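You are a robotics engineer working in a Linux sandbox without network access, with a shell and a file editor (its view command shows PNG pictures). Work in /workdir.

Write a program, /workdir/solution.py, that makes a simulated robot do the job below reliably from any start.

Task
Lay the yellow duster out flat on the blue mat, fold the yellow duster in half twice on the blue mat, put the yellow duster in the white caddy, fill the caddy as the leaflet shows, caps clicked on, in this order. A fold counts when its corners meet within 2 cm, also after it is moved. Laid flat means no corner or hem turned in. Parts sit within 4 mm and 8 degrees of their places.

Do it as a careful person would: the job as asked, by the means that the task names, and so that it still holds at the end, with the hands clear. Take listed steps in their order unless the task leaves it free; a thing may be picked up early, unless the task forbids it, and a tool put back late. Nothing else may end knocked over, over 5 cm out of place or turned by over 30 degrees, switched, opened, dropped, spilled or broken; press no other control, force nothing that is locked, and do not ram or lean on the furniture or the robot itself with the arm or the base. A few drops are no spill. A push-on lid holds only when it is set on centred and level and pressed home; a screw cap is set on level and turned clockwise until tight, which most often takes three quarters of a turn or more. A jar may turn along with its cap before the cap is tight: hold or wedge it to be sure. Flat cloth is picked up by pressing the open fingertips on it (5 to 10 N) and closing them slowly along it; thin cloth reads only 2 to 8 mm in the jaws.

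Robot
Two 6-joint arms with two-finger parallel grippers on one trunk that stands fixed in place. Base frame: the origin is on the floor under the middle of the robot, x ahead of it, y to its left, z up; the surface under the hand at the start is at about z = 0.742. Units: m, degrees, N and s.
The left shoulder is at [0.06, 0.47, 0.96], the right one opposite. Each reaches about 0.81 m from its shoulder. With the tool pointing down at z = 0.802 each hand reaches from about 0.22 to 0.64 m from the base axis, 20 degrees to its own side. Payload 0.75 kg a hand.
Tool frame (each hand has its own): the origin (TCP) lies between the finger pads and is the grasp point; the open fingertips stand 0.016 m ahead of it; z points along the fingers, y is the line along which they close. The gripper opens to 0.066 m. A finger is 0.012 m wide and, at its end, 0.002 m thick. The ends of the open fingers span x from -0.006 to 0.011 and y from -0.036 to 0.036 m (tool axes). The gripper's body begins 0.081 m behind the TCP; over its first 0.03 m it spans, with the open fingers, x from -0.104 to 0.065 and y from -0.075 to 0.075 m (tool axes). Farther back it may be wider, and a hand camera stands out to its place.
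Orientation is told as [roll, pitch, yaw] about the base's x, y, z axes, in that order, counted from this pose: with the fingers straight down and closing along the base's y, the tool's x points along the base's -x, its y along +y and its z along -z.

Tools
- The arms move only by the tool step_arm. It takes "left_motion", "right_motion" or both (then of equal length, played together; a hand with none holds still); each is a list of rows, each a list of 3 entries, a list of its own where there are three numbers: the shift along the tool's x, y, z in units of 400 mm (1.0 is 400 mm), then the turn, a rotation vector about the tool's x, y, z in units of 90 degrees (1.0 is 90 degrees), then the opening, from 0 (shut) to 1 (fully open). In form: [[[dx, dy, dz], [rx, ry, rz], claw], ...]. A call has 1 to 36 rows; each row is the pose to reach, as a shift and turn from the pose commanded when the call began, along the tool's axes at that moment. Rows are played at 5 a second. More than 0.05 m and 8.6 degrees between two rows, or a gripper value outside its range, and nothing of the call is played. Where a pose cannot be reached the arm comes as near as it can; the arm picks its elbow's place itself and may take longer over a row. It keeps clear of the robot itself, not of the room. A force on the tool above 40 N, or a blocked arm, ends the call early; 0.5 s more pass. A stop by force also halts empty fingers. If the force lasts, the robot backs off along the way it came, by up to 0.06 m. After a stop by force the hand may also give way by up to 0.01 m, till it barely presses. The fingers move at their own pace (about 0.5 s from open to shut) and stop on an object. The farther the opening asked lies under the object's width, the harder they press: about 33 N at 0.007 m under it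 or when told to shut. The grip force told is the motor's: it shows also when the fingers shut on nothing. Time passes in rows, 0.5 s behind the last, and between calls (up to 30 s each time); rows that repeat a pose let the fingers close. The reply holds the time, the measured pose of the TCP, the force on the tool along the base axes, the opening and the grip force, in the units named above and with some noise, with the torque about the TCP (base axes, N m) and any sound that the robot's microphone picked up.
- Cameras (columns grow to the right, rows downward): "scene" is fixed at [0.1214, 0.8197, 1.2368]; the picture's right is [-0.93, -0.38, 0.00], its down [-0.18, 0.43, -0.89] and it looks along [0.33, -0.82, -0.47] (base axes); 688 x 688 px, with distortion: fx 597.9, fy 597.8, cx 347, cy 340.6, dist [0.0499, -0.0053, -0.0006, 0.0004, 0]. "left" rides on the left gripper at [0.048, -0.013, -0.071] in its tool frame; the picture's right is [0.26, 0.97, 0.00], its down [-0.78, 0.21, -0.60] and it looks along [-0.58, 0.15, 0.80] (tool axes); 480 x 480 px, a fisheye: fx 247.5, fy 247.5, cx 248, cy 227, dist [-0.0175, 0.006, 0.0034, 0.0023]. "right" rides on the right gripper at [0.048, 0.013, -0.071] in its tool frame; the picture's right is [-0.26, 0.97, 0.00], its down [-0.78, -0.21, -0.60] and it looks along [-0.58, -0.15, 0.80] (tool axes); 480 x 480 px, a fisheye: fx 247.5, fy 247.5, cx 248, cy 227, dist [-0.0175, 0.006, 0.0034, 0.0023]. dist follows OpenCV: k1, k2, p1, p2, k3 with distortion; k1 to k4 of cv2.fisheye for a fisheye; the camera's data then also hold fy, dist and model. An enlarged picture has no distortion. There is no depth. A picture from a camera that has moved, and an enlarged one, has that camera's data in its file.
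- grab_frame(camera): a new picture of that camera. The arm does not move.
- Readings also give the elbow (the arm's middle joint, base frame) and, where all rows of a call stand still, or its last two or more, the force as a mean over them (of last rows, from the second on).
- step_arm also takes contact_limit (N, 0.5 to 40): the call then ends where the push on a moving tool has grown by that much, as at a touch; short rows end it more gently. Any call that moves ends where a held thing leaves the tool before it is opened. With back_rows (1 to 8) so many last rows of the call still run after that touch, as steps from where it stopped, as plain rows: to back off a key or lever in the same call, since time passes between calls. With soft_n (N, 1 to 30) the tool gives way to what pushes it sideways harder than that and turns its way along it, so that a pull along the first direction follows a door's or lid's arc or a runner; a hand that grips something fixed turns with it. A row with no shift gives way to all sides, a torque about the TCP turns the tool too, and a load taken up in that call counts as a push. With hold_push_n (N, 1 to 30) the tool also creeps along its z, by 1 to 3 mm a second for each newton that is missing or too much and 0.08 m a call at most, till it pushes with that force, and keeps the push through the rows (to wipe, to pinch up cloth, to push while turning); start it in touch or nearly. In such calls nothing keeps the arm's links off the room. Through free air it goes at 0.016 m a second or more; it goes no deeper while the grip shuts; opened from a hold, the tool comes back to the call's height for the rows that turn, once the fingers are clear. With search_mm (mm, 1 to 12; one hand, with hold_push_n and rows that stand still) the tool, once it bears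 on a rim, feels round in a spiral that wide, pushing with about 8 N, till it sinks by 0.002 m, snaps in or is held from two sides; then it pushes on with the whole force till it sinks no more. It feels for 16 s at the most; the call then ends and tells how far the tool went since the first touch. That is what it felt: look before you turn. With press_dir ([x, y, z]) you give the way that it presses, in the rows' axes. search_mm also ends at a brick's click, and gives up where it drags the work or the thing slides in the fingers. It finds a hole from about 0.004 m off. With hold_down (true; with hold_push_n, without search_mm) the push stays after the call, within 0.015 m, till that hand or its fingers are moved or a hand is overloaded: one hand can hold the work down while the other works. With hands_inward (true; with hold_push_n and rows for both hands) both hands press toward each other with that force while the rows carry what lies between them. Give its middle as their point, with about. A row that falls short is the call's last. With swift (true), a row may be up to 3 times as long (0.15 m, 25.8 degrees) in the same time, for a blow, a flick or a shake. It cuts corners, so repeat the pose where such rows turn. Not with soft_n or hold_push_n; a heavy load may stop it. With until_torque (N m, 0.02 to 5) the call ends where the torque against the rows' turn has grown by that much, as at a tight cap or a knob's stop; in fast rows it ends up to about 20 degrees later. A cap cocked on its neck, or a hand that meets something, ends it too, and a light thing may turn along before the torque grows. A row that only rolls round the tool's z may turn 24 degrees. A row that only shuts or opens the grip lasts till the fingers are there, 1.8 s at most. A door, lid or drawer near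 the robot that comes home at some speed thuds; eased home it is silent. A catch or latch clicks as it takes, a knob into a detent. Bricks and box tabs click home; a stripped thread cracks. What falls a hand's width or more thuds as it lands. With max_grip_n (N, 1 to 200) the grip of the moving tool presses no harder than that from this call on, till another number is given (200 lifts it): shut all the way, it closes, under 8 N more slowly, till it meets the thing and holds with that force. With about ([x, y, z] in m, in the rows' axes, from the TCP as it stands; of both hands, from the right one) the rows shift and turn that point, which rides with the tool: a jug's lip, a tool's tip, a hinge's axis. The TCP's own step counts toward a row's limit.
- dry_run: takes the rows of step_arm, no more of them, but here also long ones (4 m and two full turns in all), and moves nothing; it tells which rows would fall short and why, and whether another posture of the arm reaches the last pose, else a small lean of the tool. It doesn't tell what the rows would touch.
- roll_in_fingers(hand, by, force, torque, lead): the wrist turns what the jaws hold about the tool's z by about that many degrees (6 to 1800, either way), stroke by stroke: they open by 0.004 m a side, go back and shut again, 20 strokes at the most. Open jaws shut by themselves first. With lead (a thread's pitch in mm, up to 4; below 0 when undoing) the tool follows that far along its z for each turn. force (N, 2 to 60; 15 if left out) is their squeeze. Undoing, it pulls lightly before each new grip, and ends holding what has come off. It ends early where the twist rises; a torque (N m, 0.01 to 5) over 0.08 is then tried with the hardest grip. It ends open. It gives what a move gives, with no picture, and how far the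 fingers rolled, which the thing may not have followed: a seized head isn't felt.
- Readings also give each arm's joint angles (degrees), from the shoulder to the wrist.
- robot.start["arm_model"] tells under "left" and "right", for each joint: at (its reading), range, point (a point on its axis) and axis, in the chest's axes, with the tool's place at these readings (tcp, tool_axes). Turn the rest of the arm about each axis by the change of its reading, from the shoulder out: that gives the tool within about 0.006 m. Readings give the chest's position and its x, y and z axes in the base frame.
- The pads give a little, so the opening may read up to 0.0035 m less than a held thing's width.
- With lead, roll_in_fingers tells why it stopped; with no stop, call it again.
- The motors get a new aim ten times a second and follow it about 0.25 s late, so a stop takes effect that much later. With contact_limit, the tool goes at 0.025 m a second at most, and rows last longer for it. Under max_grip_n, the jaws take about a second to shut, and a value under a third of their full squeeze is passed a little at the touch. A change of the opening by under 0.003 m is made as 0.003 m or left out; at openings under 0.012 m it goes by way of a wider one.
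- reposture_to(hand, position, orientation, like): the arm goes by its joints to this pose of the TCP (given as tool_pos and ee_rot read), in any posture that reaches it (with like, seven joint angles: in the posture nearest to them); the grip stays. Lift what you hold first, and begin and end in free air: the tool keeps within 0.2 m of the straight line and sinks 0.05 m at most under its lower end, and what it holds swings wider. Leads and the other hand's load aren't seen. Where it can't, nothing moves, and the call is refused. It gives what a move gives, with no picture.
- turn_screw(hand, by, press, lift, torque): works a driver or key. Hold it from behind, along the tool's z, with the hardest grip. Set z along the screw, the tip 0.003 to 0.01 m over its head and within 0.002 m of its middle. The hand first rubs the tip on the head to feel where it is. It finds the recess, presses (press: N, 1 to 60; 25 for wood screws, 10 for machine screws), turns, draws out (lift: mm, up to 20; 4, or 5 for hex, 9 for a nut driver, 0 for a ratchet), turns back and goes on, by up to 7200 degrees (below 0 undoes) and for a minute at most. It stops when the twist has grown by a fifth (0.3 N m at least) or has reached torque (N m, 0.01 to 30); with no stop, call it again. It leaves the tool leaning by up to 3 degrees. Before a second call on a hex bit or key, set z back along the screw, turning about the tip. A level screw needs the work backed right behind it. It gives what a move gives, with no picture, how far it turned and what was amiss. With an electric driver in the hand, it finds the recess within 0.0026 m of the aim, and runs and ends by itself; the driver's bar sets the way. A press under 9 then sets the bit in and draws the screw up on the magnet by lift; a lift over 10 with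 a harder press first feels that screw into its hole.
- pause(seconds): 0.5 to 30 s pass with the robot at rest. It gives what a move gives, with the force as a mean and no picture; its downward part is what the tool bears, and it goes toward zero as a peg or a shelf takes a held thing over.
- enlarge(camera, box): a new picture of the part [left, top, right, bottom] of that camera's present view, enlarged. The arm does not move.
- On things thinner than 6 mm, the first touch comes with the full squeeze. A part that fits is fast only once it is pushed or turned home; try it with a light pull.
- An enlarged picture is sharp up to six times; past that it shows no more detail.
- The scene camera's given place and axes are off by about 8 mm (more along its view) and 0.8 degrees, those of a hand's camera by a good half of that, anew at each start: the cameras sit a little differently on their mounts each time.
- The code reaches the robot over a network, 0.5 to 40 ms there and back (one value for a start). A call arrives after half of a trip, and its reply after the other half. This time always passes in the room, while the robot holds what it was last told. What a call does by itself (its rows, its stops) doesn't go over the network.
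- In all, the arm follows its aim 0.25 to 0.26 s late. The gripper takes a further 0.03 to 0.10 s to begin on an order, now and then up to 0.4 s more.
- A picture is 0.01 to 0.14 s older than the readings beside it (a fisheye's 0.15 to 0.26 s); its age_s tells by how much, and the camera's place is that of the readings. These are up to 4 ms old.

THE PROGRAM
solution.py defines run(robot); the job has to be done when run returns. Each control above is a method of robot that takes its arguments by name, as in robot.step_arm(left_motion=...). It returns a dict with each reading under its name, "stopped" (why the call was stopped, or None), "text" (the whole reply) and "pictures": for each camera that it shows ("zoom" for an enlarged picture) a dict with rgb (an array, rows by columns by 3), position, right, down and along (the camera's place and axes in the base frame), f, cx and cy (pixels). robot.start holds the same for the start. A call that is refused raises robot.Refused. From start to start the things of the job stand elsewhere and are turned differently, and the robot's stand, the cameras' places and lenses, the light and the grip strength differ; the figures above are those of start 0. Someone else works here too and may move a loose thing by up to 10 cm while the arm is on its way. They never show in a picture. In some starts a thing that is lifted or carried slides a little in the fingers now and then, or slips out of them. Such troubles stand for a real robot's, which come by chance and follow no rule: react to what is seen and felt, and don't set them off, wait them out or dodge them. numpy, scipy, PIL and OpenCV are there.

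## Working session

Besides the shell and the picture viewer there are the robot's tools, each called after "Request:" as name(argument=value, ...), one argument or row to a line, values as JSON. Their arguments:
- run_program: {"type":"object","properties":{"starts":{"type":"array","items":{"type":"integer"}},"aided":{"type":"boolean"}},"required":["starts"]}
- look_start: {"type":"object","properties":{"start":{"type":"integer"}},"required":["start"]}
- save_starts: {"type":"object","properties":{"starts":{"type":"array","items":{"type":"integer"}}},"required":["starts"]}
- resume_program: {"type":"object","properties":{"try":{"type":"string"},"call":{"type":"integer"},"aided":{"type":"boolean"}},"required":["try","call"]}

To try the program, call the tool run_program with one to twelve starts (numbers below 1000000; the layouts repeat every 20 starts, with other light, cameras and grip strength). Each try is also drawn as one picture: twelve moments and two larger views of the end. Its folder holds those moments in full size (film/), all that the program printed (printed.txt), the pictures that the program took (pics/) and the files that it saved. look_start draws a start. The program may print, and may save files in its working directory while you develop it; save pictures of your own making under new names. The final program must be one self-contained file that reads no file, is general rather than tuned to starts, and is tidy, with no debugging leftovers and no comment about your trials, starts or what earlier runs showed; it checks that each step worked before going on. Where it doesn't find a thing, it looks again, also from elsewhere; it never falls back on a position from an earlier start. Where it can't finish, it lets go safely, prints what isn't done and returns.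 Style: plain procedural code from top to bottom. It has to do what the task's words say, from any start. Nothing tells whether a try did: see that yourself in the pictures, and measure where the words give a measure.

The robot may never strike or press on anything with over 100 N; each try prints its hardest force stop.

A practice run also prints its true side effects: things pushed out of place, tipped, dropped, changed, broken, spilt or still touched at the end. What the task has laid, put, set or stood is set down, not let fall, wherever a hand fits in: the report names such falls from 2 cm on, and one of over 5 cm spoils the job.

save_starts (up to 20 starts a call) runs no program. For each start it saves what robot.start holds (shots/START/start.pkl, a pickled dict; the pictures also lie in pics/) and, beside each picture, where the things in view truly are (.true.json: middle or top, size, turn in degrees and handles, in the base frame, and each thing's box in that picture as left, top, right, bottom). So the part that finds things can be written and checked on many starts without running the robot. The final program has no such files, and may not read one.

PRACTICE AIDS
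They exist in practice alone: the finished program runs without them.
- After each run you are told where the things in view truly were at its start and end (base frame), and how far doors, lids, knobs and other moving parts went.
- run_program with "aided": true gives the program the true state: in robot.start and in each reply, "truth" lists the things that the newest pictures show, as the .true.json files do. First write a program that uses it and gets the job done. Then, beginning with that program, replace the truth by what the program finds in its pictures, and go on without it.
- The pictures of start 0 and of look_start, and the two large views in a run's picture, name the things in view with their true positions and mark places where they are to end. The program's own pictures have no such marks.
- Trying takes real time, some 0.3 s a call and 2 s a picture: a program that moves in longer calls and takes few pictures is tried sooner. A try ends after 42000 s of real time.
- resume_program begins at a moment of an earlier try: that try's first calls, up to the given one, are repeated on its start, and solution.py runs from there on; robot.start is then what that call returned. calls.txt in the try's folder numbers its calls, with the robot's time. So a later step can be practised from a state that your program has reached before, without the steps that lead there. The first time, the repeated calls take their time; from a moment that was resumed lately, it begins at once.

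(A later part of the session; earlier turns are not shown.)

```bash
cd /workdir && cat src/j_fold.py dev/e14.py dev/devtools.py
```

```text
# ---------------------------------------------------------------- folding the duster and putting it away

LAYER = 0.0013


def tipped(R, toward, by):
    """Tool axes swung so that the fingers point more toward a direction of the plan."""
    return rotvec(np.radians(by) * np.cross(at_height(toward, 0), UP)) @ R


def pointing(hand, xy, height, R, toward, wish):
    """A pose with the shut fingertips at xy, swung toward a direction as nearly by the wished angle, and sideways as little, as reach and room allow."""
    room, side = obstacles(), direction(angle_of(toward) + 90)
    swings = [(by, aside) for by in np.arange(-50, 51, 2.5) for aside in np.arange(-40, 41, 2.5)]
    for by, aside in sorted(swings, key=lambda swing: (swing[0] - wish) ** 2 + V['aside'] * swing[1] ** 2):
        goal = tips_at(xy, MAT_Z + height, tipped(tipped(R, side, aside), toward, by), 0.0)
        if reachable(hand, *goal[:2], 0.004):
            body = fine_balls(*goal[:2], 0.012)
            if gap(body, room) > 0.005 and (body[:, 2] - body[:, 3])[body[:, 3] > 0].min() > MAT_Z + 0.004:
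                return goal
    dbg('unreached', hand, np.round(xy, 3), height)  #DBG
    return holding(hand, xy, height, yaw_of(R))


def far_hand():
    """The hand that takes the far side of the strip for the second fold."""
    return "right" if S["mat"][1] < 0.035 else "left"


def fold_over(start, end, heading):
    """Lift the held line, so that the cloth falls in half, and lay it down along a way."""
    (left, _), (right, _) = grip_of("left"), grip_of("right")
    middle, back, half = (left + right) / 2, unit(start - end), (norm(left - right) - V['slack']) / 2 * direction(heading)
    axes = {h: turn_z(wrap(heading - angle_of(left - right))) @ S["aim"][h][1] for h in HANDS}

    marks = [(middle, 0.1), (middle, 0.175), ((middle + start) / 2, 0.18), (start, 0.18)] + [(start + t * (end - start), h) for t, h in V['lay']]
    inner = min(HANDS, key=lambda h: SIDE[h] * half[0])
    for _ in range(4):
        ways = {h: [pointing(h, xy + SIDE[h] * half, height, axes[h], back, V['lean']) for xy, height in marks] for h in HANDS}
        if way_gap(ways) > 0.012:
            break
        axes[inner] = tipped(axes[inner], -SIDE[inner] * half, 4)
    move({h: way[:4] for h, way in ways.items()}, step=0.03, hold=2)
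    peek('left', 'hang', 0.14)  #DBG
    if not still_held():
        return False
    move({h: way[4:] for h, way in ways.items()}, step=V['lay_step'], hold=1)
    peek('left', 'down', 0.14)  #DBG
    let_go(HANDS)
    return True


def first_fold(cloth):
    """Lift the duster by the middles of its sides and lay it down away from the robot, the lower half a little longer."""
    near, far = by_nearness(cloth["corners"])
    middles = {h: (near[h] + far[h]) / 2 + V['mid_off'] * unit(near[h] - far[h]) for h in HANDS}
    across = unit(middles["left"] - middles["right"])
    found = pair_poses({h: pinch_options(h, middles[h] - SIDE[h] * V['mid_in'] * across, angle_of(across), V['mid'], 20, -SIDE[h] * 90) for h in HANDS})
    snap(cloth, found[1], 'flat')  #DBG
    if not found or not pinch(found[1]):
        return False
    tcloth('pinched')  #DBG
    end = np.array([max(S["mat"][0] - MAT_HALF[0] + 0.025, 0.305) + 0.145, S["mat"][1] + np.clip(SIDE[far_hand()] * 0.06 - S["mat"][1], -0.03, 0.04)])
    return fold_over(end - [0.21, 0], end, 90)


def hem_at(view, near, inward):
    """Where the duster begins, on the line through a point."""
    line = near + np.arange(-0.03, 0.03, 0.0005)[:, None] * inward
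    seen = sample(cloth_mask(view).astype(np.float32), project(view, np.c_[line, np.full(len(line), MAT_Z + 0.001)])[None])[0]
    return line[np.argmax(seen > 0.5)]


def second_fold(cloth):
    """Lift the strip by its middle and lay it down toward the caddy. At the open side the fingertips bear on the lower hem."""
    near, far = by_nearness(cloth["corners"])
    outer, inner = far_hand(), OTHER[far_hand()]
    hem, crease = (near["left"] + near["right"]) / 2, (far["left"] + far["right"]) / 2
    inward = direction(angle_of(near["left"] + far["left"] - near["right"] - far["right"]) - 90)
    middle = (hem + crease) / 2
    hem, crease = edge_at(cloth, middle, inward), edge_at(cloth, middle, -inward)

    def poses():
        options = {inner: [o for o in pinch_options(inner, hem + (0.005 + V['n_in']) * inward, angle_of(inward), V['n_open'], 20, angle_of(inward)) if -o[1][1][2, 2] < np.cos(np.radians(V['n_tilt']))],
                   outer: pinch_options(outer, crease + (0.005 - V['c_in']) * inward, angle_of(inward), V['c_open'], 20, angle_of(inward))}
        return pair_poses(options)

    found = poses()
    snap(cloth, found and found[1], 'strip')  #DBG
    if not found:
        return False
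    travel({h: raised(goal, 0.05) for h, goal in found[1].items()}, hold=1)
    before = hem  #DBG
    hem = hem_at(look(inner, box_round(hem, 0.04)), hem, inward)
    dbg('hem', before.round(4), hem.round(4), crease.round(4)); peek(inner, 'hover')  #DBG
    found = poses()
    if not found or not pinch(found[1]):
        return False
    move({h: (S["aim"][h][0] + 0.02 * UP,) for h in HANDS}, step=0.02, hold=1)
    peek(inner, 'lifted', 0.059)  #DBG
    x = (grip_of("left")[0] + grip_of("right")[0])[0] / 2
    end = np.array([x, max(S["mat"][1] - MAT_HALF[1] + 0.035, -0.1) if outer == "right" else 0.0])
    reach = np.sqrt(0.72 ** 2 - (grip_of("right")[0][0] - S["shoulder"]["right"][0]) ** 2) + S["shoulder"]["right"][1]
    return fold_over(np.array([x, min(end[1] + 0.23, reach)]), end, 90 + SIDE[inner] * 90)


def edge_at(cloth, near, inward):
    """The point of the outline on the line through a point, on the side that inward points away from."""
    off = cloth["outline"] - near
    return near + inward * (off[np.abs(cross(off, inward)) < 0.012] @ inward).min()


def sweep_axes(hand, points, inward):
    """The most upright tool axes, closing along inward, that reach all the points; or None."""
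    for skew in (0, 7.5, 15, 22.5):
        heading = bearing(hand, points[0]) + wrap(angle_of(inward) + 90 - bearing(hand, points[0]), 180)
        heading += skew * np.sign(wrap(bearing(hand, points[0]) - heading))
        tilt = least_tilt(hand, points, heading, 45, 0.006, V['tilt']) or least_tilt(hand, points, heading, 45, 0.006)
        if tilt is not None:
            return facing(heading, tilt)
    return None


def sweep_up(hand, edge, inward, R, layers, depth):
    """Pin all layers with one fingertip, and with the other sweep their edge up against it. Returns where they were pinned."""
    pin, thick = edge + depth * inward, layers * LAYER * V['thick']
    along = R[:2, 1] * np.sign(R[:2, 1] @ inward)

    def bearing_pose(opening):
        roll = np.degrees(np.arcsin(thick / max(opening, 3.5 * thick)))
        height = ground_at(edge) + 0.0055 * np.sqrt(1 - R[2, 2] ** 2) - 0.001 + min(thick, opening / 3.5) / 2
        return tips_at(pin - along * max(opening, 0.006) / 2, height, tipped(R, along, roll), opening)

    first = bearing_pose(depth + V['outside'])
    approach({hand: first})
    if not press_down({hand: first}, V['press']):
        return None
    peek(hand, 'pressed')  #DBG
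    openings = np.linspace(first[2], 0.006, V['rows'] + 1)[1:]
    for part in np.array_split(openings, V['calls']):  #DBG
        follow({hand: [pressed(hand, bearing_pose(opening), V['press']) for opening in part]}, max_grip_n=CLOTH_GRIP)  #DBG
        peek(hand, 'pin %s' % ((pose(hand)[0] + pose(hand)[1] @ TIP + at_height(along, 0) * width(hand) / 2 - at_height(pin, MAT_Z)) * 1000).round(1))  #DBG
    set_jaws({hand: 0.0}, hold=1, max_grip_n=CLOTH_GRIP)
    peek(hand, 'shut')  #DBG
    move({hand: tips_at(pin + 0.004 * inward, MAT_Z + 0.03, R, 0.0)}, step=0.015, hold=1)
    peek(hand, 'lifted')  #DBG
    return pin if has_cloth(hand) else None


def put_away(cloth):
    """Take the folded duster up by its right side and draw it over the caddy's wall into the tray."""
    near, far = by_nearness(cloth["corners"])
    inward = unit(near["left"] + far["left"] - near["right"] - far["right"])
    edge = edge_at(cloth, (near["right"] + far["right"]) / 2, inward)
    depth, length = V['depth3'], np.ptp(cloth["outline"] @ inward)
    R = sweep_axes("right", [at_height(edge + 0.01 * inward, MAT_Z + z) for z in (0.01, 0.05)], inward)
    snap(cloth, [edge], 'packet')  #DBG
    pin = None if R is None else sweep_up("right", edge, inward, R, 4, depth)
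    if pin is None:
        let_go(["right"])
        return False
    R = turn_z(wrap(S["caddy"][2] + 90 - angle_of(inward))) @ R
    back, last = direction(S["caddy"][2] + 90), depth - length / 2 - 0.006
    marks = [(max(0.15, (pin - S["caddy"][:2]) @ back - 0.09), 0.05), (0.09, 0.075), (0.0, 0.075), (last + 0.01, 0.05), (last, 0.02)]
    way = [pointing("right", caddy_point([0, across]), height, R, back, 0) for across, height in marks]
    move({"right": way[:2]}, step=0.02, hold=1); peek('right', 'wall', 0.12)  #DBG
    move({"right": way[2:]}, step=0.02)
    peek('right', 'in', 0.12)  #DBG
    let_go(["right"], 0.03)
    return True
def slide_top(goals, slides, force=2.5, lift=0.04):
    approach(goals)
    if press_down({h: raised(g, 0.003) for h, g in goals.items()}, force):
        start = {h: pose(h)[0] for h in goals}
        move(shifted(goals, slides), step=0.005)
        left = {h: slides[h] - (pose(h)[0] - start[h])[:2] for h in goals}
        if max(norm(v) for v in left.values()) > 0.0015:
            move(shifted(goals, left), step=0.005)
        dbg('slid', *[(h[0], ((start[h] - goals[h][0]) * 1000).round().tolist(), (slides[h] * 1000).round().tolist(), (left[h] * 1000).round().tolist(), ((pose(h)[0] - start[h]) * 1000).round().tolist()) for h in goals])
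    move({h: (at_height(pose(h)[0], goals[h][0][2] + lift), goals[h][1]) for h in goals}, step=0.02)

def align_top(cloth, T, B):
    near, far = by_nearness(cloth['corners'])
    inward = {h: unit(unit(far[h] - near[h]) + unit(near[OTHER[h]] - near[h])) for h in HANDS}
    for it in range(4):
        C = true_corners()
        found = pair_poses({h: corner_options(h, C[B[h]][:2], inward[h], 0.02, 0.01, 3, angle_of(inward[h])) for h in HANDS})[1]
        if it == 0: travel({h: raised(g, 0.06) for h, g in found.items()}, hold=1)
        else: move({h: raised(g, 0.06) for h, g in found.items()}, hold=1)
        for h in HANDS:
            v = look(h, box_round(C[B[h]][:2] + 0.02 * inward[h], 0.055)); DEV['log'][-1]['view']['tag'] = 'end'
        C = true_corners(); tcloth('align%d' % it)
        pulls = {h: C[B[h]][:2] - C[T[h]][:2] + V['over'] * unit(near[h] - far[h]) for h in HANDS}
        dbg('pulls', *[(pulls[h] * 1000).round().tolist() for h in HANDS], 'z', [((C[T[h]][2] - MAT_Z) * 1000).round() for h in HANDS], [((C[B[h]][2] - MAT_Z) * 1000).round() for h in HANDS])
        hands = [h for h in HANDS if norm(pulls[h]) > 0.0035]
        if not hands or it == 3: break
        goals = {h: tips_at(C[T[h]][:2] + V['s_in'] * inward[h], (found[h][0] + found[h][1] @ TIP)[2], found[h][1], 0.01) for h in HANDS}
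        move({h: raised(goals[h], 0.05) for h in hands})
        slide_top({h: goals[h] for h in hands}, pulls, V['s_force'])

def fold_two(cloth):
    near, far = by_nearness(cloth["corners"])
    outer, inner = far_hand(), OTHER[far_hand()]
    hem, crease = (near["left"] + near["right"]) / 2, (far["left"] + far["right"]) / 2
    inward = direction(angle_of(near["left"] + far["left"] - near["right"] - far["right"]) - 90)
    hem, crease = edge_at(cloth, hem, inward), edge_at(cloth, crease, -inward)
    def poses():
        options = {inner: [o for o in pinch_options(inner, hem + (0.005 + V['n_in']) * inward, angle_of(inward), V['n_open'], 20, angle_of(inward)) if -o[1][1][2, 2] < np.cos(np.radians(V['n_tilt']))],
                   outer: pinch_options(outer, crease + (0.005 - V['c_in']) * inward, angle_of(inward), V['c_open'], 20, angle_of(inward))}
        return pair_poses(options)[1]
    found = poses(); snap(cloth, found, 'strip')
    dbg('mid err', ((hem - true_corners()[:, :2].mean(0)) * 1000).round(1))
    def beside(): return [(found[outer][0] + [0.01, SIDE[outer] * y, z], *found[outer][1:]) for y, z in ((0.17, 0.13), (0.06, 0.05), (0, 0.03))]
    travel({inner: raised(found[inner], 0.05), outer: beside()[0]}, hold=1)
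    hem = hem_at(look(inner, box_round(hem, 0.04)), hem, inward)
    found = poses(); inw = at_height(inward, 0)
    slide_top({inner: (found[inner][0] + 0.008 * inw, *found[inner][1:])}, {inner: V['push'] * inward}, V['s_force'], 0.015)
    move({inner: raised(found[inner], 0.05)}, hold=1); peek(inner, 'pushed')
    if V['mode'] == 'upright':
        tilt = least_tilt(inner, [at_height(hem, MAT_Z + 0.012), at_height(hem, MAT_Z + 0.06)], angle_of(inward), 45, 0.006, -10)
        g = tips_at(hem + (V['n_in'] + 0.004 + 0.005 * np.sign(tilt)) * inward, MAT_Z + 0.0055 * abs(np.sin(np.radians(tilt))) - 0.001, facing(angle_of(inward), tilt), V['n_open'])
        move({inner: raised(g, 0.05)}); approach({inner: g}); nip({inner: g}, V['force'], None)
        move({inner: tips_at(hem + 0.008 * inward, MAT_Z + 0.012, g[1], 0.0)}, step=0.01)
        move({inner: tips_at(hem + 0.008 * inward, MAT_Z + 0.012, found[inner][1], 0.0)}, turn=5, hold=1); peek(inner, 'tilted')
        move({outer: beside()[1:] + [raised(found[outer], 0.011)]}); nip({outer: found[outer]}, V['force'], None)
    else:
        move({outer: beside()[1:]}); approach(found); nip(found, V['force'], None)
        if V['mode'] == 'regrasp':
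            g = found[inner]; peek(inner, 'first')
            move({inner: (g[0] + 0.004 * UP, g[1])}, step=0.01); set_jaws({inner: 0.03})
            deeper = g[0] + (V['push'] + 0.006) * inw
            move({inner: [(g[0] + 0.012 * UP,), (deeper + 0.012 * UP,), (deeper + 0.004 * UP,)]}, step=0.008, hold=1); peek(inner, 'over')
            set_jaws({inner: 0.0}, hold=2, max_grip_n=CLOTH_GRIP); dbg('regrasp', width(inner))
    move({h: (at_height(S["aim"][h][0], g[0][2] + 0.045), g[1]) for h, g in found.items()}, step=0.02, hold=1)
    peek(inner, 'lifted', 0.059)
    x = (grip_of("left")[0] + grip_of("right")[0])[0] / 2
    end = np.array([x, max(S["mat"][1] - MAT_HALF[1] + 0.035, -0.1) if outer == "right" else 0.0])
    reach = np.sqrt(0.72 ** 2 - (grip_of("right")[0][0] - S["shoulder"]["right"][0]) ** 2) + S["shoulder"]["right"][1]
    V['slack'] = V['slack2']
    return fold_over(np.array([x, min(end[1] + 0.23, reach)]), end, 90 + SIDE[inner] * 90)

def away(cloth):
    near, far = by_nearness(cloth["corners"]); centre = cloth['corners'].mean(0)
    left = unit(near["left"] + far["left"] - near["right"] - far["right"])
    turn = wrap(S["caddy"][2] + 90 - angle_of(left)); spin = turn_z(turn)[:2, :2]
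    if V['where'] == 'corner':
        inward = direction(angle_of(left) + 45); edge = edge_at(cloth, far['right'], inward); depth = 0.04
    else:
        inward = left; edge = edge_at(cloth, (near["right"] + far["right"]) / 2, inward); depth = 0.03
    snap(cloth, [edge], 'packet')
    if V['where'] == 'ridge':
        goal = pinch_options('right', edge + 0.004 * inward, angle_of(inward), 0.04, 20, angle_of(inward))[0][1]
        if not pinch({'right': goal}): return False
        R, pin = goal[1], edge + 0.004 * inward; peek('right', 'lifted')
    else:
        R = sweep_axes("right", [at_height(edge + 0.01 * inward, MAT_Z + z) for z in (0.01, 0.05)], inward)
        pin = sweep_up("right", edge, inward, R, 4, depth)
        if pin is None: let_go(['right']); return False
    trail = ((cloth['outline'] - pin) @ inward).max()
    R, back = turn_z(turn) @ R, spin @ inward
    last = S['caddy'][:2] + spin @ (pin - centre) - 0.004 * back
    if V['carry'] == 'low':
        marks = [(pin - 0.04 * inward, 0.05), (last + 0.17 * back, 0.07), (last + 0.07 * back, 0.07), (last + 0.012 * back, 0.045), (last, 0.02)]
        cut = 2
    else:
        first = last + (trail + 0.008) * back
        marks = [(pin + 0.25 * trail * inward, 0.65 * trail), (pin + 0.8 * trail * inward, trail + 0.05), (first, trail + 0.05), (first - 0.005 * back, trail + 0.012)]
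        marks += [(first + t * (last - first), h * trail + 0.02) for t, h in ((0.25, 0.75), (0.55, 0.45), (0.85, 0.12), (1, 0))]
        cut = 3
    way = [pointing("right", xy, height, R, back, 0) for xy, height in marks]
    move({"right": way[:cut]}, step=0.02, hold=1); peek('right', 'wall', 0.14)
    move({"right": way[cut:]}, step=0.02); peek('right', 'in', 0.14)
    let_go(["right"], 0.03)
    return True

def body(robot):
    k = start_no() // 20 % 12
    V.update(steps=12, unp=4, give=0.008, inset=0.02, open=0.038)
    V.update(peek=1, mid=0.044, mid_in=0.013, mid_off=0.010, lean=5, aside=2, slack=0.002, lay=((0.08,0.145),(0.35,0.10),(0.6,0.055),(0.8,0.03),(1,0.02)), lay_step=0.025,
             n_in=0.004, n_open=0.044, n_tilt=26, c_in=0.008, c_open=0.044, tilt=7.5, thick=1.0, outside=0.008, press=8, rows=6, calls=1,
             over=0.0, s_in=0.022, s_force=2.0, force=7, mode=['plain', 'regrasp', 'upright'][k % 3], push=[0.016, 0.012, 0.012][k % 3], slack2=[0.002, -0.003][k // 3 % 2])
    V['where'], V['carry'] = [('middle', 'low'), ('middle', 'hang'), ('corner', 'hang'), ('ridge', 'low')][k % 4]
    begin(robot); views = calibrate(); dbg(k, V['mode'], V['slack2'], V['where'], V['carry'])
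    heap = describe_cloth(views); true_parts()
    cloth = lay_flat(find_cloth(heap['centre']), unit([1, -0.35])); checkpoint('flat'); tcloth('FLAT')
    for _ in range(2):
        C = true_corners(); o = np.argsort(C[:, 0])
        T = dict(zip(HANDS, sorted(o[:2], key=lambda i: -C[i, 1]))); B = dict(zip(HANDS, sorted(o[2:], key=lambda i: -C[i, 1])))
        ok = first_fold(cloth); cloth = find_cloth(work_centre())
        if ok: break
    tcloth('FOLD1'); dbg('TB', T, B); S['TB'] = T, B; checkpoint('f1')
    if cloth['share'] > 0.62: return
    snap(cloth, (), 'fold1')
    align_top(cloth, T, B); cloth = find_cloth(work_centre()); tcloth('ALIGNED'); checkpoint('al')
    ok = fold_two(cloth); cloth = find_cloth(work_centre()); tcloth('FOLD2'); checkpoint('f2')
    if cloth['share'] > 0.35: snap(cloth, (), 'bad'); return
    at = by_nearness(cloth['corners'])[0]['left']; inward = unit(cloth['centre'] - at)
    travel({'left': raised(corner_options('left', at, inward, 0.02, 0.01, 3, angle_of(inward))[0][1], 0.06)}, hold=1)
    look('left', box_round(at + 0.02 * inward, 0.055)); DEV['log'][-1]['view']['tag'] = 'loose'
    away(cloth)
    cloth = survey(S['caddy'][:2]); tcloth('TRAY'); snap(cloth, (), 'tray'); checkpoint('tray')

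# ================= development only =================
import os, pickle, time, json, traceback
np.set_printoptions(precision=4, suppress=True, linewidth=170)
DEV = dict(log=[], t0=time.time(), n=0)
def dbg(*a):
    with open('dbg.txt', 'a') as f:
        print('[%d %.0fs]' % (DEV['n'], S['reply']['t'] if 'reply' in S else 0), *a, file=f)
def start_no():
    return int(os.getcwd().split('start')[-1].split('_')[0])
class Spy:
    def __init__(s, robot): s.r = robot; s.start = robot.start; s.Refused = robot.Refused
    def __getattr__(s, name):
        def call(**kw):
            r = getattr(s.r, name)(**kw)
            DEV['n'] += 1
            if r.get('truth'): DEV['truth'] = {**DEV.get('truth', {}), **{t['name'] + ('2' if t['name'] == 'white caddy' and 'centre' in t else ''): t for t in r['truth']}}
            e = {k: v for k, v in r.items() if k not in ('pictures',)}
            e.update(n=DEV['n'], wall=time.time() - DEV['t0'], call=name, kw=kw, aim=dict(S.get('aim', {})), command=dict(S.get('command', {})))
            DEV['log'].append(e)
            if r.get('stopped'): dbg('STOP', r['stopped'])
            for k in r:
                if 'sound' in k or 'heard' in k: dbg('SOUND', k, r[k])
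            return r
        return call
def truth(name): return DEV['truth'][name]
_look = look
def look(camera, around=None):
    v = _look(camera, around)
    v['n'] = DEV['n']
    DEV['log'][-1]['view'] = {k: x for k, x in v.items() if k != 'rgb'}
    DEV['log'][-1]['view']['_live'] = v if 'mat' not in S else None
    return v
def state(): return {k: v for k, v in S.items() if k not in ('robot', 'tables')}
def checkpoint(name):
    pickle.dump((DEV['n'], state()), open('ck_%s.pkl' % name, 'wb')); dbg('CHECKPOINT', name, DEV['n'])
def restore(robot, path):
    n, st = pickle.load(open(path, 'rb')); S.clear(); S.update(st); S['robot'] = robot; DEV['n'] = n; S.setdefault('adrift', set()); S['tables'] = {}
def dev_run(robot, body):
    spy = Spy(robot)
    DEV['truth'] = {t['name'] + ('2' if t['name'] == 'white caddy' and 'centre' in t else ''): t for t in robot.start.get('truth') or []}
    try: body(spy)
    except Exception:
        dbg(traceback.format_exc()); print(traceback.format_exc().strip().split("\n")[-1])
    finally:
        for e in DEV['log']:
            if 'view' in e:
                live = e['view'].pop('_live')
                if live is not None: e['view'].update(p=live['p'], R=live['R'])
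        dbg('wall', round(time.time() - DEV['t0']))
        pickle.dump((DEV['log'], state()), open('log.pkl', 'wb'))
def to_mine(p):
    t = truth('blue mat')['top']; p = np.array(p, float)
    return (p - [t[0], t[1], 0]) @ turn_z(S['mat'][2]).T + [S['mat'][0], S['mat'][1], 0]
def true_corners(): return to_mine(truth('yellow duster')['own_corners'])
def tcloth(tag=''):
    if 'yellow duster' in DEV.get('truth', {}): dbg('T', tag, *tgaps(), ((true_corners() - [0, 0, MAT_Z]) * 1000).round().astype(int).tolist())
def load_run(name):
    import glob
    d = glob.glob('/workdir/runs/' + name)[0]
    log, st = pickle.load(open(d + '/log.pkl', 'rb')); S.clear(); S.update(st); S.setdefault('adrift', set()); S['tables'] = {}
    files = [f for f in sorted(glob.glob(d + '/pics/*.png'), key=lambda f: int(os.path.basename(f).split('_')[0])) if not os.path.basename(f).startswith('000')]
    es = [e for e in log if 'view' in e]
    files = files[len(files) - len(es):] if len(files) > len(es) else files
    for e, f in zip(es, files): e['view']['file'] = f; e['view']['truth'] = e.get('truth')
    return log, [e['view'] for e in es]
def img(v):
    if 'rgb' not in v: v['rgb'] = cv2.imread(v['file'])[..., ::-1].copy()
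    return v
def grid(ims, cols, out='/workdir/v/a.png'):
    h = max(i.shape[0] for i in ims); w = max(i.shape[1] for i in ims)
    ims = [np.pad(i, ((0, h - i.shape[0]), (0, w - i.shape[1]), (0, 0))) for i in ims]
    while len(ims) % cols: ims.append(ims[0] * 0)
    cv2.imwrite(out, np.vstack([np.hstack(ims[i:i + cols]) for i in range(0, len(ims), cols)])[..., ::-1])
def true_parts():
    for n, t in [('bottle', 'screen mist bottle'), ('tube', 'swab tube'), ('brush', 'lens brush'), ('blower', 'air blower'), ('bottle cap', 'bottle cap'), ('tube cap', 'tube cap')]:
        if t in DEV['truth']: S['parts'][n] = (at_height(to_mine(truth(t)['centre']), 0.74), UP)
    m = truth('blue mat')['top']; S['caddy'] = np.r_[to_mine([m[0] - .047, m[1] - .335, 0])[:2], S['mat'][2]]
def plan_image(cloth, marks=(), half=0.25, n=330, centre=None):
    c = cloth['centre'] if centre is None else centre
    xs = c[0] + np.linspace(half, -half, n); ys = c[1] + np.linspace(half, -half, n)
    P = np.stack([*np.meshgrid(xs, ys, indexing='ij'), np.full((n, n), MAT_Z)], -1)
    ims = [sample(v['rgb'], project(v, P)) for v in cloth['views'][:2]]
    im = np.ascontiguousarray(np.where((ims[0].max(2) < 0.6 * ims[-1].max(2))[..., None], ims[-1], ims[0]))
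    px = lambda p: (int(round((c[1] + half - p[1]) / (2 * half) * (n - 1))), int(round((c[0] + half - p[0]) / (2 * half) * (n - 1))))
    for p in cloth['outline'][::3]: cv2.circle(im, px(p), 0, (255, 0, 0), -1)
    for i, t in enumerate(cloth['tips']): cv2.putText(im, str(i), px(t['at'] - 0.015 * t['inward'] + [-.005, .005]), 0, 0.4, (255, 255, 255), 1)
    for p in cloth.get('true', []): cv2.circle(im, px(p), 4, (255, 0, 255) if p[2] > 0.752 else (0, 0, 0), 1)
    for p in marks: cv2.drawMarker(im, px(p), (0, 255, 0), cv2.MARKER_CROSS, 9, 2)
    return im
def tgaps():
    if 'yellow duster' not in DEV.get('truth', {}): return ''
    C = true_corners(); return truth('yellow duster')['lies_open'], np.round([norm(C[i] - C[j]) * 1000 for i, j in ((0, 1), (1, 2), (2, 3), (3, 0), (0, 2), (1, 3))]).astype(int).tolist()
def snap(cloth, marks=(), tag=''):
    marks = [g[0] + g[1] @ TIP for g in marks.values()] if isinstance(marks, dict) else marks or ()
    if 'yellow duster' in DEV.get('truth', {}) and DEV['log'][-1].get('truth') is not None:
        cloth['true'] = true_corners(); cloth['open'] = truth('yellow duster')['lies_open']
    im = plan_image(cloth, marks)
    cv2.putText(im, '%d n%d %s open %s' % (start_no(), DEV['n'], tag, cloth.get('open')), (3, 12), 0, 0.42, (255, 255, 255), 1)
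    cv2.imwrite('snap_%04d.png' % DEV['n'], im[..., ::-1])
    pickle.dump({**{k: x for k, x in cloth.items() if k not in ('views', 'cells')}, 'tag': tag, 'marks': marks,
                 'views': [v['n'] for v in cloth['views']]}, open('cloth_%04d.pkl' % DEV['n'], 'wb'))

TN = {'bottle': 'screen mist bottle', 'tube': 'swab tube', 'brush': 'lens brush', 'blower': 'air blower', 'bottle cap': 'bottle cap', 'tube cap': 'tube cap'}
def off_truth(name, place):
    t = DEV.get('truth', {}).get(TN[name])
    if not t or 'blue mat' not in DEV['truth']: return ''
    return 'err %s tilt %.1f/%s' % (((middle_of(name, place) - to_mine(t['centre'])) * 1000).round(1).tolist(), np.degrees(np.arccos(min(1, place[1][2]))), t.get('tilt'))
def load_truth(log):
    DEV['truth'] = {}
    for l in log:
        for t in l.get('truth') or []: DEV['truth'].setdefault(t['name'] + ('2' if t['name'] == 'white caddy' and 'centre' in t else ''), t)
def true_off(name):
    T = DEV.get('truth', {}); t = T.get(TN[name])
    if not t: return ''
    if name in CAP_ON:
        b = CAP_ON[name][0]; ref = np.array(T[TN[b]]['centre']) + [0, 0, CAP_ON[name][1] - PARTS[b][1] / 2 + PARTS[name][1] / 2]
    else:
        if 'white caddy' not in T: return ''
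        ref = np.array(T['white caddy']['top']) + [WELL_ROW, WELLS[name][0], PARTS[name][1] / 2]
    return ((np.array(t['centre']) - ref) * 1000).round(1).tolist(), t.get('tilt')
def peek(hand, tag, half=0.04, scene=True):
    dbg('P', tag, 'w', width(hand), 'f', S['reply'][hand + '_grip_force'], 'F', S['reply'][hand + '_force'], 'miss', (miss(hand) * 1000).round(1).tolist()); tcloth(tag)
    if V.get('peek'):
        p, R = pose(hand); tip = p + R @ TIP
        box = np.array([tip + half * np.array([a, b, c]) for a in (-1, 1) for b in (-1, 1) for c in (-0.5, 0.5)])
        cam = hand if half < 0.06 else 'scene'
        im = cv2.resize(look(cam, box)['rgb'], (400, 400), interpolation=cv2.INTER_AREA)
        cv2.putText(im, '%d %s' % (DEV['n'], tag), (3, 16), 0, 0.55, (255, 255, 255), 1); cv2.imwrite('peek_%04d.png' % DEV['n'], im[..., ::-1])
def variant():
    f='/workdir/dev/queue.txt'; lines=open(f).read().strip().split('\n')
    open(f,'w').write('\n'.join(lines[1:] or lines)); dbg('VARIANT',lines[0]); return eval(lines[0])
def saved_cloth(path): return pickle.load(open('/workdir/runs/'+path,'rb'))
```

```bash
cd /workdir && cat src/l_partdo.py
```

```text
# ---------------------------------------------------------------- handling the parts

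# The usual and the greatest height of the grip on each part, and its force.
HOLD = {"bottle": (0.056, 0.066, 24), "tube": (0.054, 0.066, 24), "brush": (0.042, 0.048, 24), "blower": (0.050, 0.056, 15),
        "bottle cap": (0.019, 0.019, 15), "tube cap": (0.0115, 0.0115, 15)}
CAP_ON = {"bottle cap": ("bottle", 0.075), "tube cap": ("tube", 0.072)}      # what a cap goes on, and how high its rim then sits
WELL_DEPTH = RIM_Z - FLOOR_Z


def clearance(balls, without=()):
    """The least distance from some balls to the parts, the caddy and what is fixed."""
    local = (balls[:, :2] - S["caddy"][:2]) @ turn_z(S["caddy"][2])[:2, :2]
    beside = np.maximum(np.abs(local - [0.035, 0]) - [0.141, 0.106], 0)
    gaps = [gap(balls, fixed_balls())] + [(off_part(name, place, balls[:, :3]) - balls[:, 3]).min()
                                          for name, place in S["parts"].items() if name not in without]
    return min(gaps + [(norm(np.c_[beside, np.maximum(balls[:, 2] - RIM_Z, 0)]) - balls[:, 3]).min()])


def above_table(goal):
    body = hand_balls(*goal)
    return (body[:, 2] - body[:, 3])[body[:, 3] > 0.022].min() > TABLE_Z + 0.003


def loose_opening(name, play=0.018):
    return min(JAW, 2 * PARTS[name][0] + play)


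def grip_pose(name, place, grip):
    """The open hand round a part. A grip is a heading, a lean from the part's axis, and how far toward the fingertips the axis runs."""
    heading, tilt, ahead = grip
    R = rotvec(unit(np.cross(UP, place[1])) * np.arccos(np.clip(place[1][2], -1, 1))) @ facing(heading, tilt)
    return place[0] + HOLD[name][int(ahead > 0.01)] * place[1] - R @ [0.002, 0, ahead], R, loose_opening(name)


def backed(goal, by, up=0.0):
    return goal[0] - by * goal[1][:, 2] + up * UP, goal[1], goal[2]


def hover_over(name, goal):
    """Drawn back from a grip so far that the fingertips are above the part."""
    return backed(goal, 0.03, max(0.015, PARTS[name][1] - HOLD[name][0] + 0.024 - 0.03 * -goal[1][2, 2]))


def grip_cost(hand, name, place, grip, play=0.018):
    """How awkward a grip on a part in some place is, or None if it cannot be had."""
    goal = grip_pose(name, place, grip)[:2] + (loose_opening(name, play),)
    way = [goal, backed(goal, 0.012, 0.015), hover_over(name, goal), raised(goal, 0.04)]
    if not all(reachable(hand, *point[:2], -0.004) for point in way):
        return None
    clear = min(clearance(fine_balls(*point), [name, CAP_ON.get(name, [None])[0] if place[0][2] > RIM_Z else None]) for point in way)
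    if clear < 0.003 or not above_table(goal):
        return None
    strain = (not reachable(hand, *goal[:2], 0.015)) + 4 * (not reachable(hand, *goal[:2], 0.002))
    return 2 * max(0, 1 - clear / 0.016) ** 2 + 0.5 * strain + (wrap(grip[0] - bearing(hand, place[0])) / 80) ** 2


def best_heading(hand, name, place, tilt, ahead, play=0.018, swings=(0, -15, 15, -30, 30, -45, 45, -60, 60, -80, 80)):
    """The cheapest grip with a given lean, as (cost, grip), or None."""
    best = None
    for swing in swings:
        if best is not None and best[0] <= (swing / 80) ** 2:
            break
        grip = (bearing(hand, place[0]) + swing, tilt, ahead)
        cost = grip_cost(hand, name, place, grip, play)
        if cost is not None and (best is None or cost < best[0]):
            best = cost, grip
    return best


def plan_move(hand, name, targets, play=0.018):
    """How a hand can take a part to one of some places: (cost, grip to take it, place, grip there), or None."""
    best = None
    kinds = [(((tilt - 25) / 30) ** 2 + 100 * (ahead - 0.002), tilt, ahead)
             for tilt in np.arange(5, 66, 5) for ahead in ((0.009,) if name in CAP_ON else (0.002, 0.011))]
    for cost, tilt, ahead in sorted(kinds):
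        taking = None if best is not None and best[0] < cost else best_heading(hand, name, S["parts"][name], tilt, ahead)
        for target in targets if taking else []:
            putting = best_heading(hand, name, target, tilt, ahead, play, *([(0, -25, 25)] if len(targets) > 1 else []))
            if putting:
                if best is None or cost + taking[0] + putting[0] < best[0]:
                    best = cost + taking[0] + putting[0], taking[1], target, putting[1]
                break
    return best


def part_box(name, place, margin=0.012):
    """Points round a part, with a margin."""
    ends = [place[0], place[0] + PARTS[name][1] * place[1]]
    return np.array([end + (PARTS[name][0] + margin) * step for end in ends for step in np.vstack([np.eye(3), -np.eye(3)])])


def refit(name, views, place, spread, axes=np.eye(3), least=0.75):
    """Fit a part in two rounds. Returns its place, or None if it is not about there."""
    for gate, scale in ((0.012, 1.0), (0.004, 0.5)):
        place, share = fit_part(name, views, place, scale * np.array(spread), gate, axes)
    dbg('refit', name, len(views), round(share, 2), off_truth(name, place))  #DBG
    return place if share > least else None


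def check_part(hand, name):
    """Measure a standing part anew from close by. Tells whether it is still about there."""
    place = refit(name, [look(hand, part_box(name, S["parts"][name], 0.02))], S["parts"][name], (0.006, 0.006, 0.0003, 0, 0, 0))
    if place is None:
        forget(name)
    else:
        S["parts"][name] = place
    return place is not None


def forget(name):
    S["last seen"][name] = S["parts"].pop(name)[0][:2]


def holds_part(hand, name):
    thinnest = 0.012 if name == "brush" else 1.5 * PARTS[name][0]
    return thinnest < width(hand) < 2 * PARTS[name][0] + 0.004


def take_part(hand, name, grip):
    """Look at a part from close by, and grip it. Returns its place in the tool's frame, or None."""
    travel({hand: hover_over(name, grip_pose(name, S["parts"][name], grip)), OTHER[hand]: rest_pose(OTHER[hand])}, hold=1)
    if not check_part(hand, name):
        return None
    place = S["parts"][name]
    goal = grip_pose(name, place, grip)
    stopped = move({hand: [hover_over(name, goal), backed(goal, 0.012, 0.015), raised(goal, 0.003 if name in CAP_ON else 0)]}, step=0.02)
    if not stopped:
        settle([hand], 0.001, 2, 0 if name in CAP_ON else 0.002)
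        if name in CAP_ON:
            move({hand: goal})
        set_jaws({hand: 0.0}, hold=1, max_grip_n=HOLD[name][2])
    dbg('gripped', name, np.round(grip, 3), width(hand), S['reply'][hand + '_grip_force'], (miss(hand) * 1000).round(1))  #DBG
    if stopped or not holds_part(hand, name):
        release(hand, name)
        forget(name)
        return None
    forget(name)
    p, R = pose(hand)
    return R.T @ (place[0] - p) * [1, 0, 1], unit(R.T @ place[1] * [1, 0, 1])


def release(hand, name, play=0.018):
    """Open the fingers slowly, and draw them back from a part."""
    S["aim"][hand] = (*S["aim"][hand][:2], width(hand))
    set_jaws({hand: max(width(hand) + 0.004, loose_opening(name, play))}, rows=2)
    move({hand: [backed(S["aim"][hand], 0.012, 0.015), hover_over(name, S["aim"][hand])]}, step=0.02, hold=1)


def held_place(held, tool):
    return tool[0] + tool[1] @ held[0], tool[1] @ held[1]


def pose_for(held, place, R):
    """The pose, with axes near R, in which a held part has some place."""
    axis = R @ held[1]
    R = rotvec(unit(np.cross(axis, place[1])) * np.arccos(np.clip(axis @ place[1], -1, 1))) @ R
    return place[0] - R @ held[0], R, 0.0


def low_way(hand, name, held, goal):
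    """Waypoints that take a held part to a pose, as low as clears everything, so that it comes to no harm if it slips."""
    start, ways = S["aim"][hand], []
    turns = [end[0][:2] + radius * direction(a) for end in (start, goal) for radius in (0.07, 0.13) for a in range(0, 360, 45)]
    for height in (0.014, 0.045, 0.07, 0.1, 0.135):
        first, last = [raised(end, max(0.0, TABLE_Z + height - held_place(held, end)[0][2])) for end in (start, goal)]
        for xy in [(first[0][:2] + last[0][:2]) / 2] + turns:
            legs = norm(xy - first[0][:2]), norm(xy - last[0][:2])
            turn = blend(first, last, legs[0] / (sum(legs) + 1e-6))
            turn = at_height(xy, turn[0][2] + TABLE_Z + height - held_place(held, turn)[0][2]), *turn[1:]
            climb = max(0.0, last[0][2] - turn[0][2])
            ways.append((height + 0.2 * sum(legs) + 2 * climb * legs[1], [first, turn, raised(turn, climb), last]))

    def room(tool):
        skin = rings_of(name, held_place(held, tool), 8).reshape(-1, 3)
        return clearance(np.vstack([np.c_[skin, np.zeros(len(skin))], fine_balls(*tool[:2], width(hand))]))

    least = min(room(start), room(goal)) - 0.001
    for _, way in sorted(ways, key=lambda way: way[0]):
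        passed = [blend(a, b, t) for a, b in zip(way, way[1:]) for t in np.linspace(1, 0, int(norm(a[0] - b[0]) / 0.015) + 2)]
        if all(reachable(hand, *tool[:2], -0.004) and room(tool) > min(0.012, least + 0.15 * min(norm(tool[0] - start[0]), norm(tool[0] - goal[0])))
               for tool in passed):
            dbg('carry', [(held_place(held, w)[0] - [0, 0, TABLE_Z]).round(3).tolist() for w in way])  #DBG
            return way + [goal]
    dbg('carry high')  #DBG
    return [first] + glide(hand, first, last) + [goal]


def carry_part(hand, name, held, goal):
    """Take a held part to a pose. Tells whether it is still held; if not, notes where it was lost."""
    for attempt in range(3):
        if not holds_part(hand, name):
            break
        stopped = move({hand: low_way(hand, name, held, goal)}, step=0.025, hold=1)
        S["last seen"][name] = held_place(held, pose(hand))[0][:2]
        if not stopped:
            return holds_part(hand, name)
    return False


def measure_held(hand, name, held, views, doubt=1.0):
    """How a part sits in the fingers now, or None if it is not there. It may have swivelled between them."""
    p, R = views[0]["tool"]
    spread = doubt * np.array([0.005, 0.001 * len(views), 0.005, 1, 2 if name in CAP_ON else 6, 1])
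    for swivel in (0, 15, -15, 30, -30, 45, -45, 60, -60) if holds_part(hand, name) else ():
        place = refit(name, views, held_place(held, (p, R @ rotvec([0, np.radians(swivel), 0]))), spread, R, 0.9 if swivel else 0.75)
        if place is not None:
            dbg('held', name, swivel, ((R.T @ (place[0] - p) - held[0]) * 1000).round(1).tolist(), np.degrees(R.T @ place[1] - held[1]).round(1).tolist(), width(hand))  #DBG
            return R.T @ (place[0] - p), R.T @ place[1]
    return None


def free_spots(name, near):
    """Places on the mat that are away from the other parts, the nearest to a point first."""
    others = [place[0][:2] for other, place in S["parts"].items() if other != name] + [np.zeros(2)]
    spots = [S["mat"][:2] + [x, y] for x in np.arange(-0.17, 0.16, 0.035) for y in np.arange(-0.17, 0.18, 0.035)]
    return [(at_height(xy, MAT_Z), UP) for xy in sorted(spots, key=lambda xy: norm(xy - near[:2])) if norm(others - xy).min() > 0.09]


def spots_beside_mat(name, views, avoid):
    """Bare places on the table to the left of the mat that are away from the other parts and from a point."""
    others = [place[0][:2] for other, place in S["parts"].items() if other != name]
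    spots = [S["mat"][:2] + [x, MAT_HALF[1] + y] for y in np.arange(0.07, 0.2, 0.02) for x in np.arange(-0.05, 0.26, 0.02)]
    room = [min(norm(np.array(others + [np.zeros(2)]) - xy).min(), norm(avoid - xy) - 0.07, 0.1) for xy in spots]
    bare = [max(sample(colour_mask(view, "plain").astype(np.float32), project(view, box_round(xy, 0.03, TABLE_Z))[None]).mean() for view in views) for xy in spots]
    return [(at_height(spots[i], TABLE_Z), UP) for i in np.argsort(np.negative(room), kind="stable") if room[i] > 0.055 and bare[i] > 0.9]


def clear_mat(views, avoid):
    """Stand aside what is on the mat."""
    for name in SHAPES:
        for attempt in range(3):
            if name in S["parts"] and not on_mat(S["parts"][name][0][:2], 0.01):
                break
            if name in S["parts"] or search_parts([name]):
                plan = plan_move("left", name, spots_beside_mat(name, views, avoid)[:25])
                dbg('clear', name, plan and (round(plan[0], 2), np.round(plan[1], 3), plan[2][0].round(3)))  #DBG
                if plan and on_mat(S["parts"][name][0][:2], 0.01):
                    set_down("left", name, plan)


def lower(hand, goal, step=0.004):
    """Go down to a pose, and once more by what friction has held the hand back."""
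    stopped = move({hand: goal}, step=step)
    if not stopped and miss(hand)[2] < -0.003:
        settle([hand], tries=1)


def fits(hand, name, goal):
    """Tells whether a hand that holds a part can take a pose."""
    balls = fine_balls(*goal[:2], loose_opening(name, 0.004))
    return reachable(hand, *goal[:2], -0.004) and above_table(goal) and clearance(balls, CAP_ON.get(name, ())) > 0.002


def stand(hand, name, held, choices):
    """Stand a held part in the first that will do of some places, each with tool axes, or of the free ones. Tells whether it stands."""
    for attempt in range(3):
        here, R = held_place(held, pose(hand))[0], pose_for(held, (UP, UP), pose(hand)[1])[1]
        spare = [(place, turn_z(bearing(hand, place[0]) + swing - yaw_of(R)) @ R) for place in free_spots(name, here) for swing in (0, 40, -40)]
        target, R = next(((place, R) for place, R in choices + spare if fits(hand, name, pose_for(held, place, R))), spare[0])
        if not carry_part(hand, name, held, raised(pose_for(held, target, R), 0.012)):
            continue
        held = measure_held(hand, name, held, [look(hand, part_box(name, held_place(held, pose(hand)), 0.025))]) or held
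        goal = pose_for(held, target, R)
        if attempt == 2 or fits(hand, name, goal):
            move({hand: raised(goal, 0.012)}, step=0.01)
            lower(hand, raised(goal, -0.002))
            dbg('stood', (miss(hand) * 1000).round(1))  #DBG
            S["parts"][name] = target
            break
    release(hand, name)
    return name in S["parts"] and check_part(hand, name)


def set_down(hand, name, plan):
    """Take a part and stand it somewhere else. Tells whether it stands there."""
    _, taking, target, putting = plan
    held = take_part(hand, name, taking)
    return held is not None and stand(hand, name, held, [(target, grip_pose(name, target, putting)[1])])


def place_in_caddy(name):
    if name in CAP_ON:
        foot, axis = S["parts"][CAP_ON[name][0]]
        return foot + CAP_ON[name][1] * axis, axis
    return well_floor(name), UP


def side_pose(target):
    """A pose from which the left hand sees a point beside the right one, across that one's own view."""
    heading = bearing("left", target)
    for distance in np.arange(0.17, 0.6, 0.02):
        R = facing(heading, 45)
        p = target - distance * at_height(direction(heading), -0.4)
        if reachable("left", p, R, 0.01) and arms_gap((p, R, JAW), S["aim"]["right"]) > 0.05 and clearance(hand_balls(p, R, JAW)) > 0.02:
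            return p, R, JAW
    return rest_pose("left")


def well_in_view(name, view):
    """The place of a well's floor as a picture shows it, or None. The right hand's pictures keep track of the caddy."""
    caddy, score = fit_caddy([view], S["caddy"], WELLS, [(0.002, 6, 0, 0), (0.001, 2, 2, 1), (0.0005, 2, 1, 1)])
    foot = at_height(caddy[:2] + turn_z(caddy[2])[:2, :2] @ [WELL_ROW, WELLS[name][0]], caddy[3] - WELL_DEPTH)
    dbg('well', name, view['camera'], round(score, 1), ((foot - well_floor(name)) * 1000).round(1).tolist())  #DBG
    if score > 2.5 and view["camera"] == "right":
        shift_caddy(caddy)
    return (foot, UP) if score > 2.5 else None


def sight(name, held, doubt):
    """Look at the part in the right hand, and at what it goes into or onto, with both hands' cameras.

    Returns how it is held and the place it has to go to; each is None if it is not seen."""
    place = held_place(held, pose("right"))
    below, height = CAP_ON.get(name, (None, 0))
    box = np.vstack([part_box(name, place), part_box(below, S["parts"][below]) if below else box_round(well_floor(name), 0.045, RIM_Z)])
    views = [look(hand, box) for hand in ("right", "left")]
    if below:
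        S["parts"][name] = place
        found = [refit(below, [view], S["parts"][below], (0.004, 0.004, 0.0015, 0.7, 0.7, 0)) for view in views]
        S["parts"][below] = (at_height(found[0][0] + height * found[0][1], FLOOR_Z), UP) if found[0] else S["parts"][below]
        del S["parts"][name]
    else:
        found = [well_in_view(name, view) for view in views]
    targets = [there and (there[0] + height * there[1], UP) for there in found]
    if all(targets):
        S["side shift"] = targets[0][0] - targets[1][0]
    views[1]["p"] = views[1]["p"] + S["side shift"]
    return measure_held("right", name, held, views, doubt), targets[0]


def way_in(name, held, R):
    """Steps into a part's place, each a shift from there and an axis.

    A part dips one edge of its foot past the rim, moves up to the wall on that side, and straightens as it goes down."""
    mouth = PARTS[CAP_ON[name][0]][1] - CAP_ON[name][1] if name in CAP_ON else WELL_DEPTH
    if name == "bottle cap":
        return [((mouth + 0.006) * UP, UP), (-0.001 * UP, UP)]
    for lean, side in ((18, -1), (18, 1), (13, -1), (13, 1), (8, -1), (8, 1), (0, 1)):
        slant = side * np.tan(np.radians(lean)) * at_height(direction(yaw_of(R)), 0)
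        way = [(aside * (-slant if name in CAP_ON else slant) + (mouth + height) * UP, unit(UP + share * slant))
               for aside, height, share in ((-0.007, PARTS[name][0] * norm(slant) + 0.005, 1), (-0.007, -0.001, 1), (0.006, -0.002, 1),
                                            (0.005, -0.006, 0.5), (0.002, -0.011, 0))]
        if all(fits("right", name, step_pose(held, place_in_caddy(name), step, R)) for step in way):
            break
    dbg('way in', lean, side)  #DBG
    return way


def step_pose(held, target, step, R):
    return pose_for(held, (target[0] + step[0], step[1]), R)


def line_up(name, held, R):
    """Bring the held part to the start of its way in. Returns how it is held, its place or None, and the way."""
    for attempt in range(3):
        now, target = sight(name, held, 0.5 if attempt else 1.0)
        held = now or held
        way = way_in(name, held, R)
        if now is None or target is None or not fits("right", name, pose_for(held, target, R)):
            return held, None, way
        off = held_place(held, pose("right"))[0] - target[0] - way[0][0]
        dbg('line', (off * 1000).round(1).tolist(), 'truly', true_off(name))  #DBG
        if norm(off[:2]) < 0.0018 and abs(off[2]) < 0.004:
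            break
        goal = step_pose(held, target, way[0], R)
        if abs(off[2]) > 0.004 or attempt == 0:
            move({"right": [raised(goal, max(0, off[2])), goal]}, step=0.005, turn=4)
        S["aim"]["right"] = goal
        settle(["right"], 0.0008, 3, 0.002)
    return held, target, way


def enter(name, held, target, way, R):
    """Follow the way in, and go down to the floor of the well. Tells whether nothing held the hand up."""
    for steps in filter(len, (way[1:3], way[3:])):
        stopped = move({"right": [step_pose(held, target, step, R) for step in steps]}, step=0.003, turn=3)
        dbg('entered', (miss('right') * 1000).round(1), S['reply']['right_force'], true_off(name))  #DBG
    if stopped or miss("right")[2] < -0.0058:
        return False
    if name in WELLS:
        target = well_in_view(name, look("right", box_round(well_floor(name), 0.08, RIM_Z))) or target
        lower("right", raised(pose_for(held, target, R), -0.001), 0.006)
        dbg('bottomed', (miss('right') * 1000).round(1), true_off(name))  #DBG
    return miss("right")[2] > -0.009 and holds_part("right", name)


def seen_in_place(name):
    views = [look(hand, part_box(name, S["parts"][name], 0.02)) for hand in HANDS]
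    views[0]["p"] = views[0]["p"] + S["side shift"]
    return refit(name, views, S["parts"][name], (0.002, 0.002, 0.0005, 0.5, 0.5, 0), least=0.65) is not None


def bring(name, plan):
    """Take a part to its place in the caddy; if that fails, stand it back on the mat. Tells whether it is seen in its place."""
    _, taking, target, putting = plan
    held, R = take_part("right", name, taking), grip_pose(name, target, putting)[1]
    if held is None:
        return False
    for attempt in range(3):
        start = step_pose(held, place_in_caddy(name), way_in(name, held, R)[0], R)
        if not fits("right", name, start) or not carry_part("right", name, held, raised(start, 0.011)):
            break
        travel({"left": side_pose(held_place(held, start)[0])}, hold=1)
        held, target, way = line_up(name, held, R)
        if target is None:
            break
        if enter(name, held, target, way, R):
            S["parts"][name] = place_in_caddy(name)
            release("right", name, 0.012)
            if not seen_in_place(name):
                forget(name)
            return name in S["parts"]
        move({"right": raised(step_pose(held, target, (way[0][0], UP), R), 0.011)}, step=0.01)
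    dbg('BACK')  #DBG
    travel({"left": rest_pose("left")})
    stand("right", name, held, [])
    find_caddy()
    return False


def press_cap(name, clicks):
    """Push a cap home with the shut fingertips. Tells whether a click has been heard since there were so many."""
    for attempt in range(2):
        if S["clicks"] > clicks:
            break
        top = S["parts"][name][0] + (PARTS[name][1] + 0.002) * UP
        heading = bearing("right", top)
        R = facing(heading, least_tilt("right", [top, top + 0.04 * UP], heading, 60, 0.008, 7.5) or 45)
        goal = top - R @ [0.0065, 0, 0.016], R, 0.0
        move({"right": [raised(goal, 0.04), raised(goal, 0.006)]}, step=0.015)
        settle(["right"], 0.001, 3, 0.002)
        for force in (10, 18, 26, 33, 40, 46, 51, 55):
            stopped = move({"right": pressed("right", goal, force)}, step=0.004)
            dbg('pushed', force, ((goal[0] - pose('right')[0]) * 1000).round(1), S['reply']['right_force'], S['clicks'] - clicks)  #DBG
            if stopped or S["clicks"] > clicks or norm(S["reply"]["right_force"]) > 36 or (goal[0] - pose("right")[0])[2] > 0.01:
                break
        move({"right": goal}, step=0.01)
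        move({"right": backed((*goal[:2], JAW), 0.03, 0.02)}, step=0.02, hold=1)
        dbg('capped', S['clicks'] - clicks, true_off(name), true_off(CAP_ON[name][0]))  #DBG
    return S["clicks"] > clicks


def hand_over(name):
    """Let the left hand stand a part where the right one reaches it, or first whatever is in its way."""
    shoulder, there = S["shoulder"]["right"][:2], S["parts"][name][0]
    reach = np.clip(norm(caddy_point([WELL_ROW, 0.08]) - shoulder), 0.56, 0.66)
    near = [other for other, place in S["parts"].items() if other not in S["stowed"] and norm(place[0] - there) < 0.15]
    for other in sorted(near, key=lambda other: norm(S["parts"][other][0] - there)):
        spots = [place for place in free_spots(other, S["parts"][other][0]) if abs(norm(place[0][:2] - shoulder) - reach) < 0.05]
        plan = plan_move("left", other, spots) if other == name or ground_at(S["parts"][other][0]) < MAT_Z else None
        dbg('plan left', other, plan and (round(plan[0], 2), np.round(plan[1], 3), plan[2][0].round(3)))  #DBG
        if plan:
            set_down("left", other, plan)
            return
    forget(name)


def stow(name):
    """Put one part in its place in the caddy. Tells whether it is there."""
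    for attempt in range(8):
        missing = [other for other in SHAPES if other not in S["parts"] and (other == name or attempt == 1)]
        if missing and not search_parts(missing) and name not in S["parts"]:
            return False
        plan, clicks = plan_move("right", name, [place_in_caddy(name)], 0.012), S["clicks"]
        dbg('plan right', name, plan and (round(plan[0], 2), np.round(plan[1], 3), np.round(plan[3], 3)))  #DBG
        if plan is None:
            hand_over(name)
        elif bring(name, plan) and (name in WELLS or press_cap(name, clicks)):
            return True
    return False


def fill_caddy():
    """Stand the parts in their wells and put the caps on, in the leaflet's order."""
    for name in SHAPES:
        if not stow(name):
            raise GiveUp("the %s is not in its place" % name)
        S["stowed"].add(name)
        checkpoint(name.replace(' ', ''))  #DBG
```

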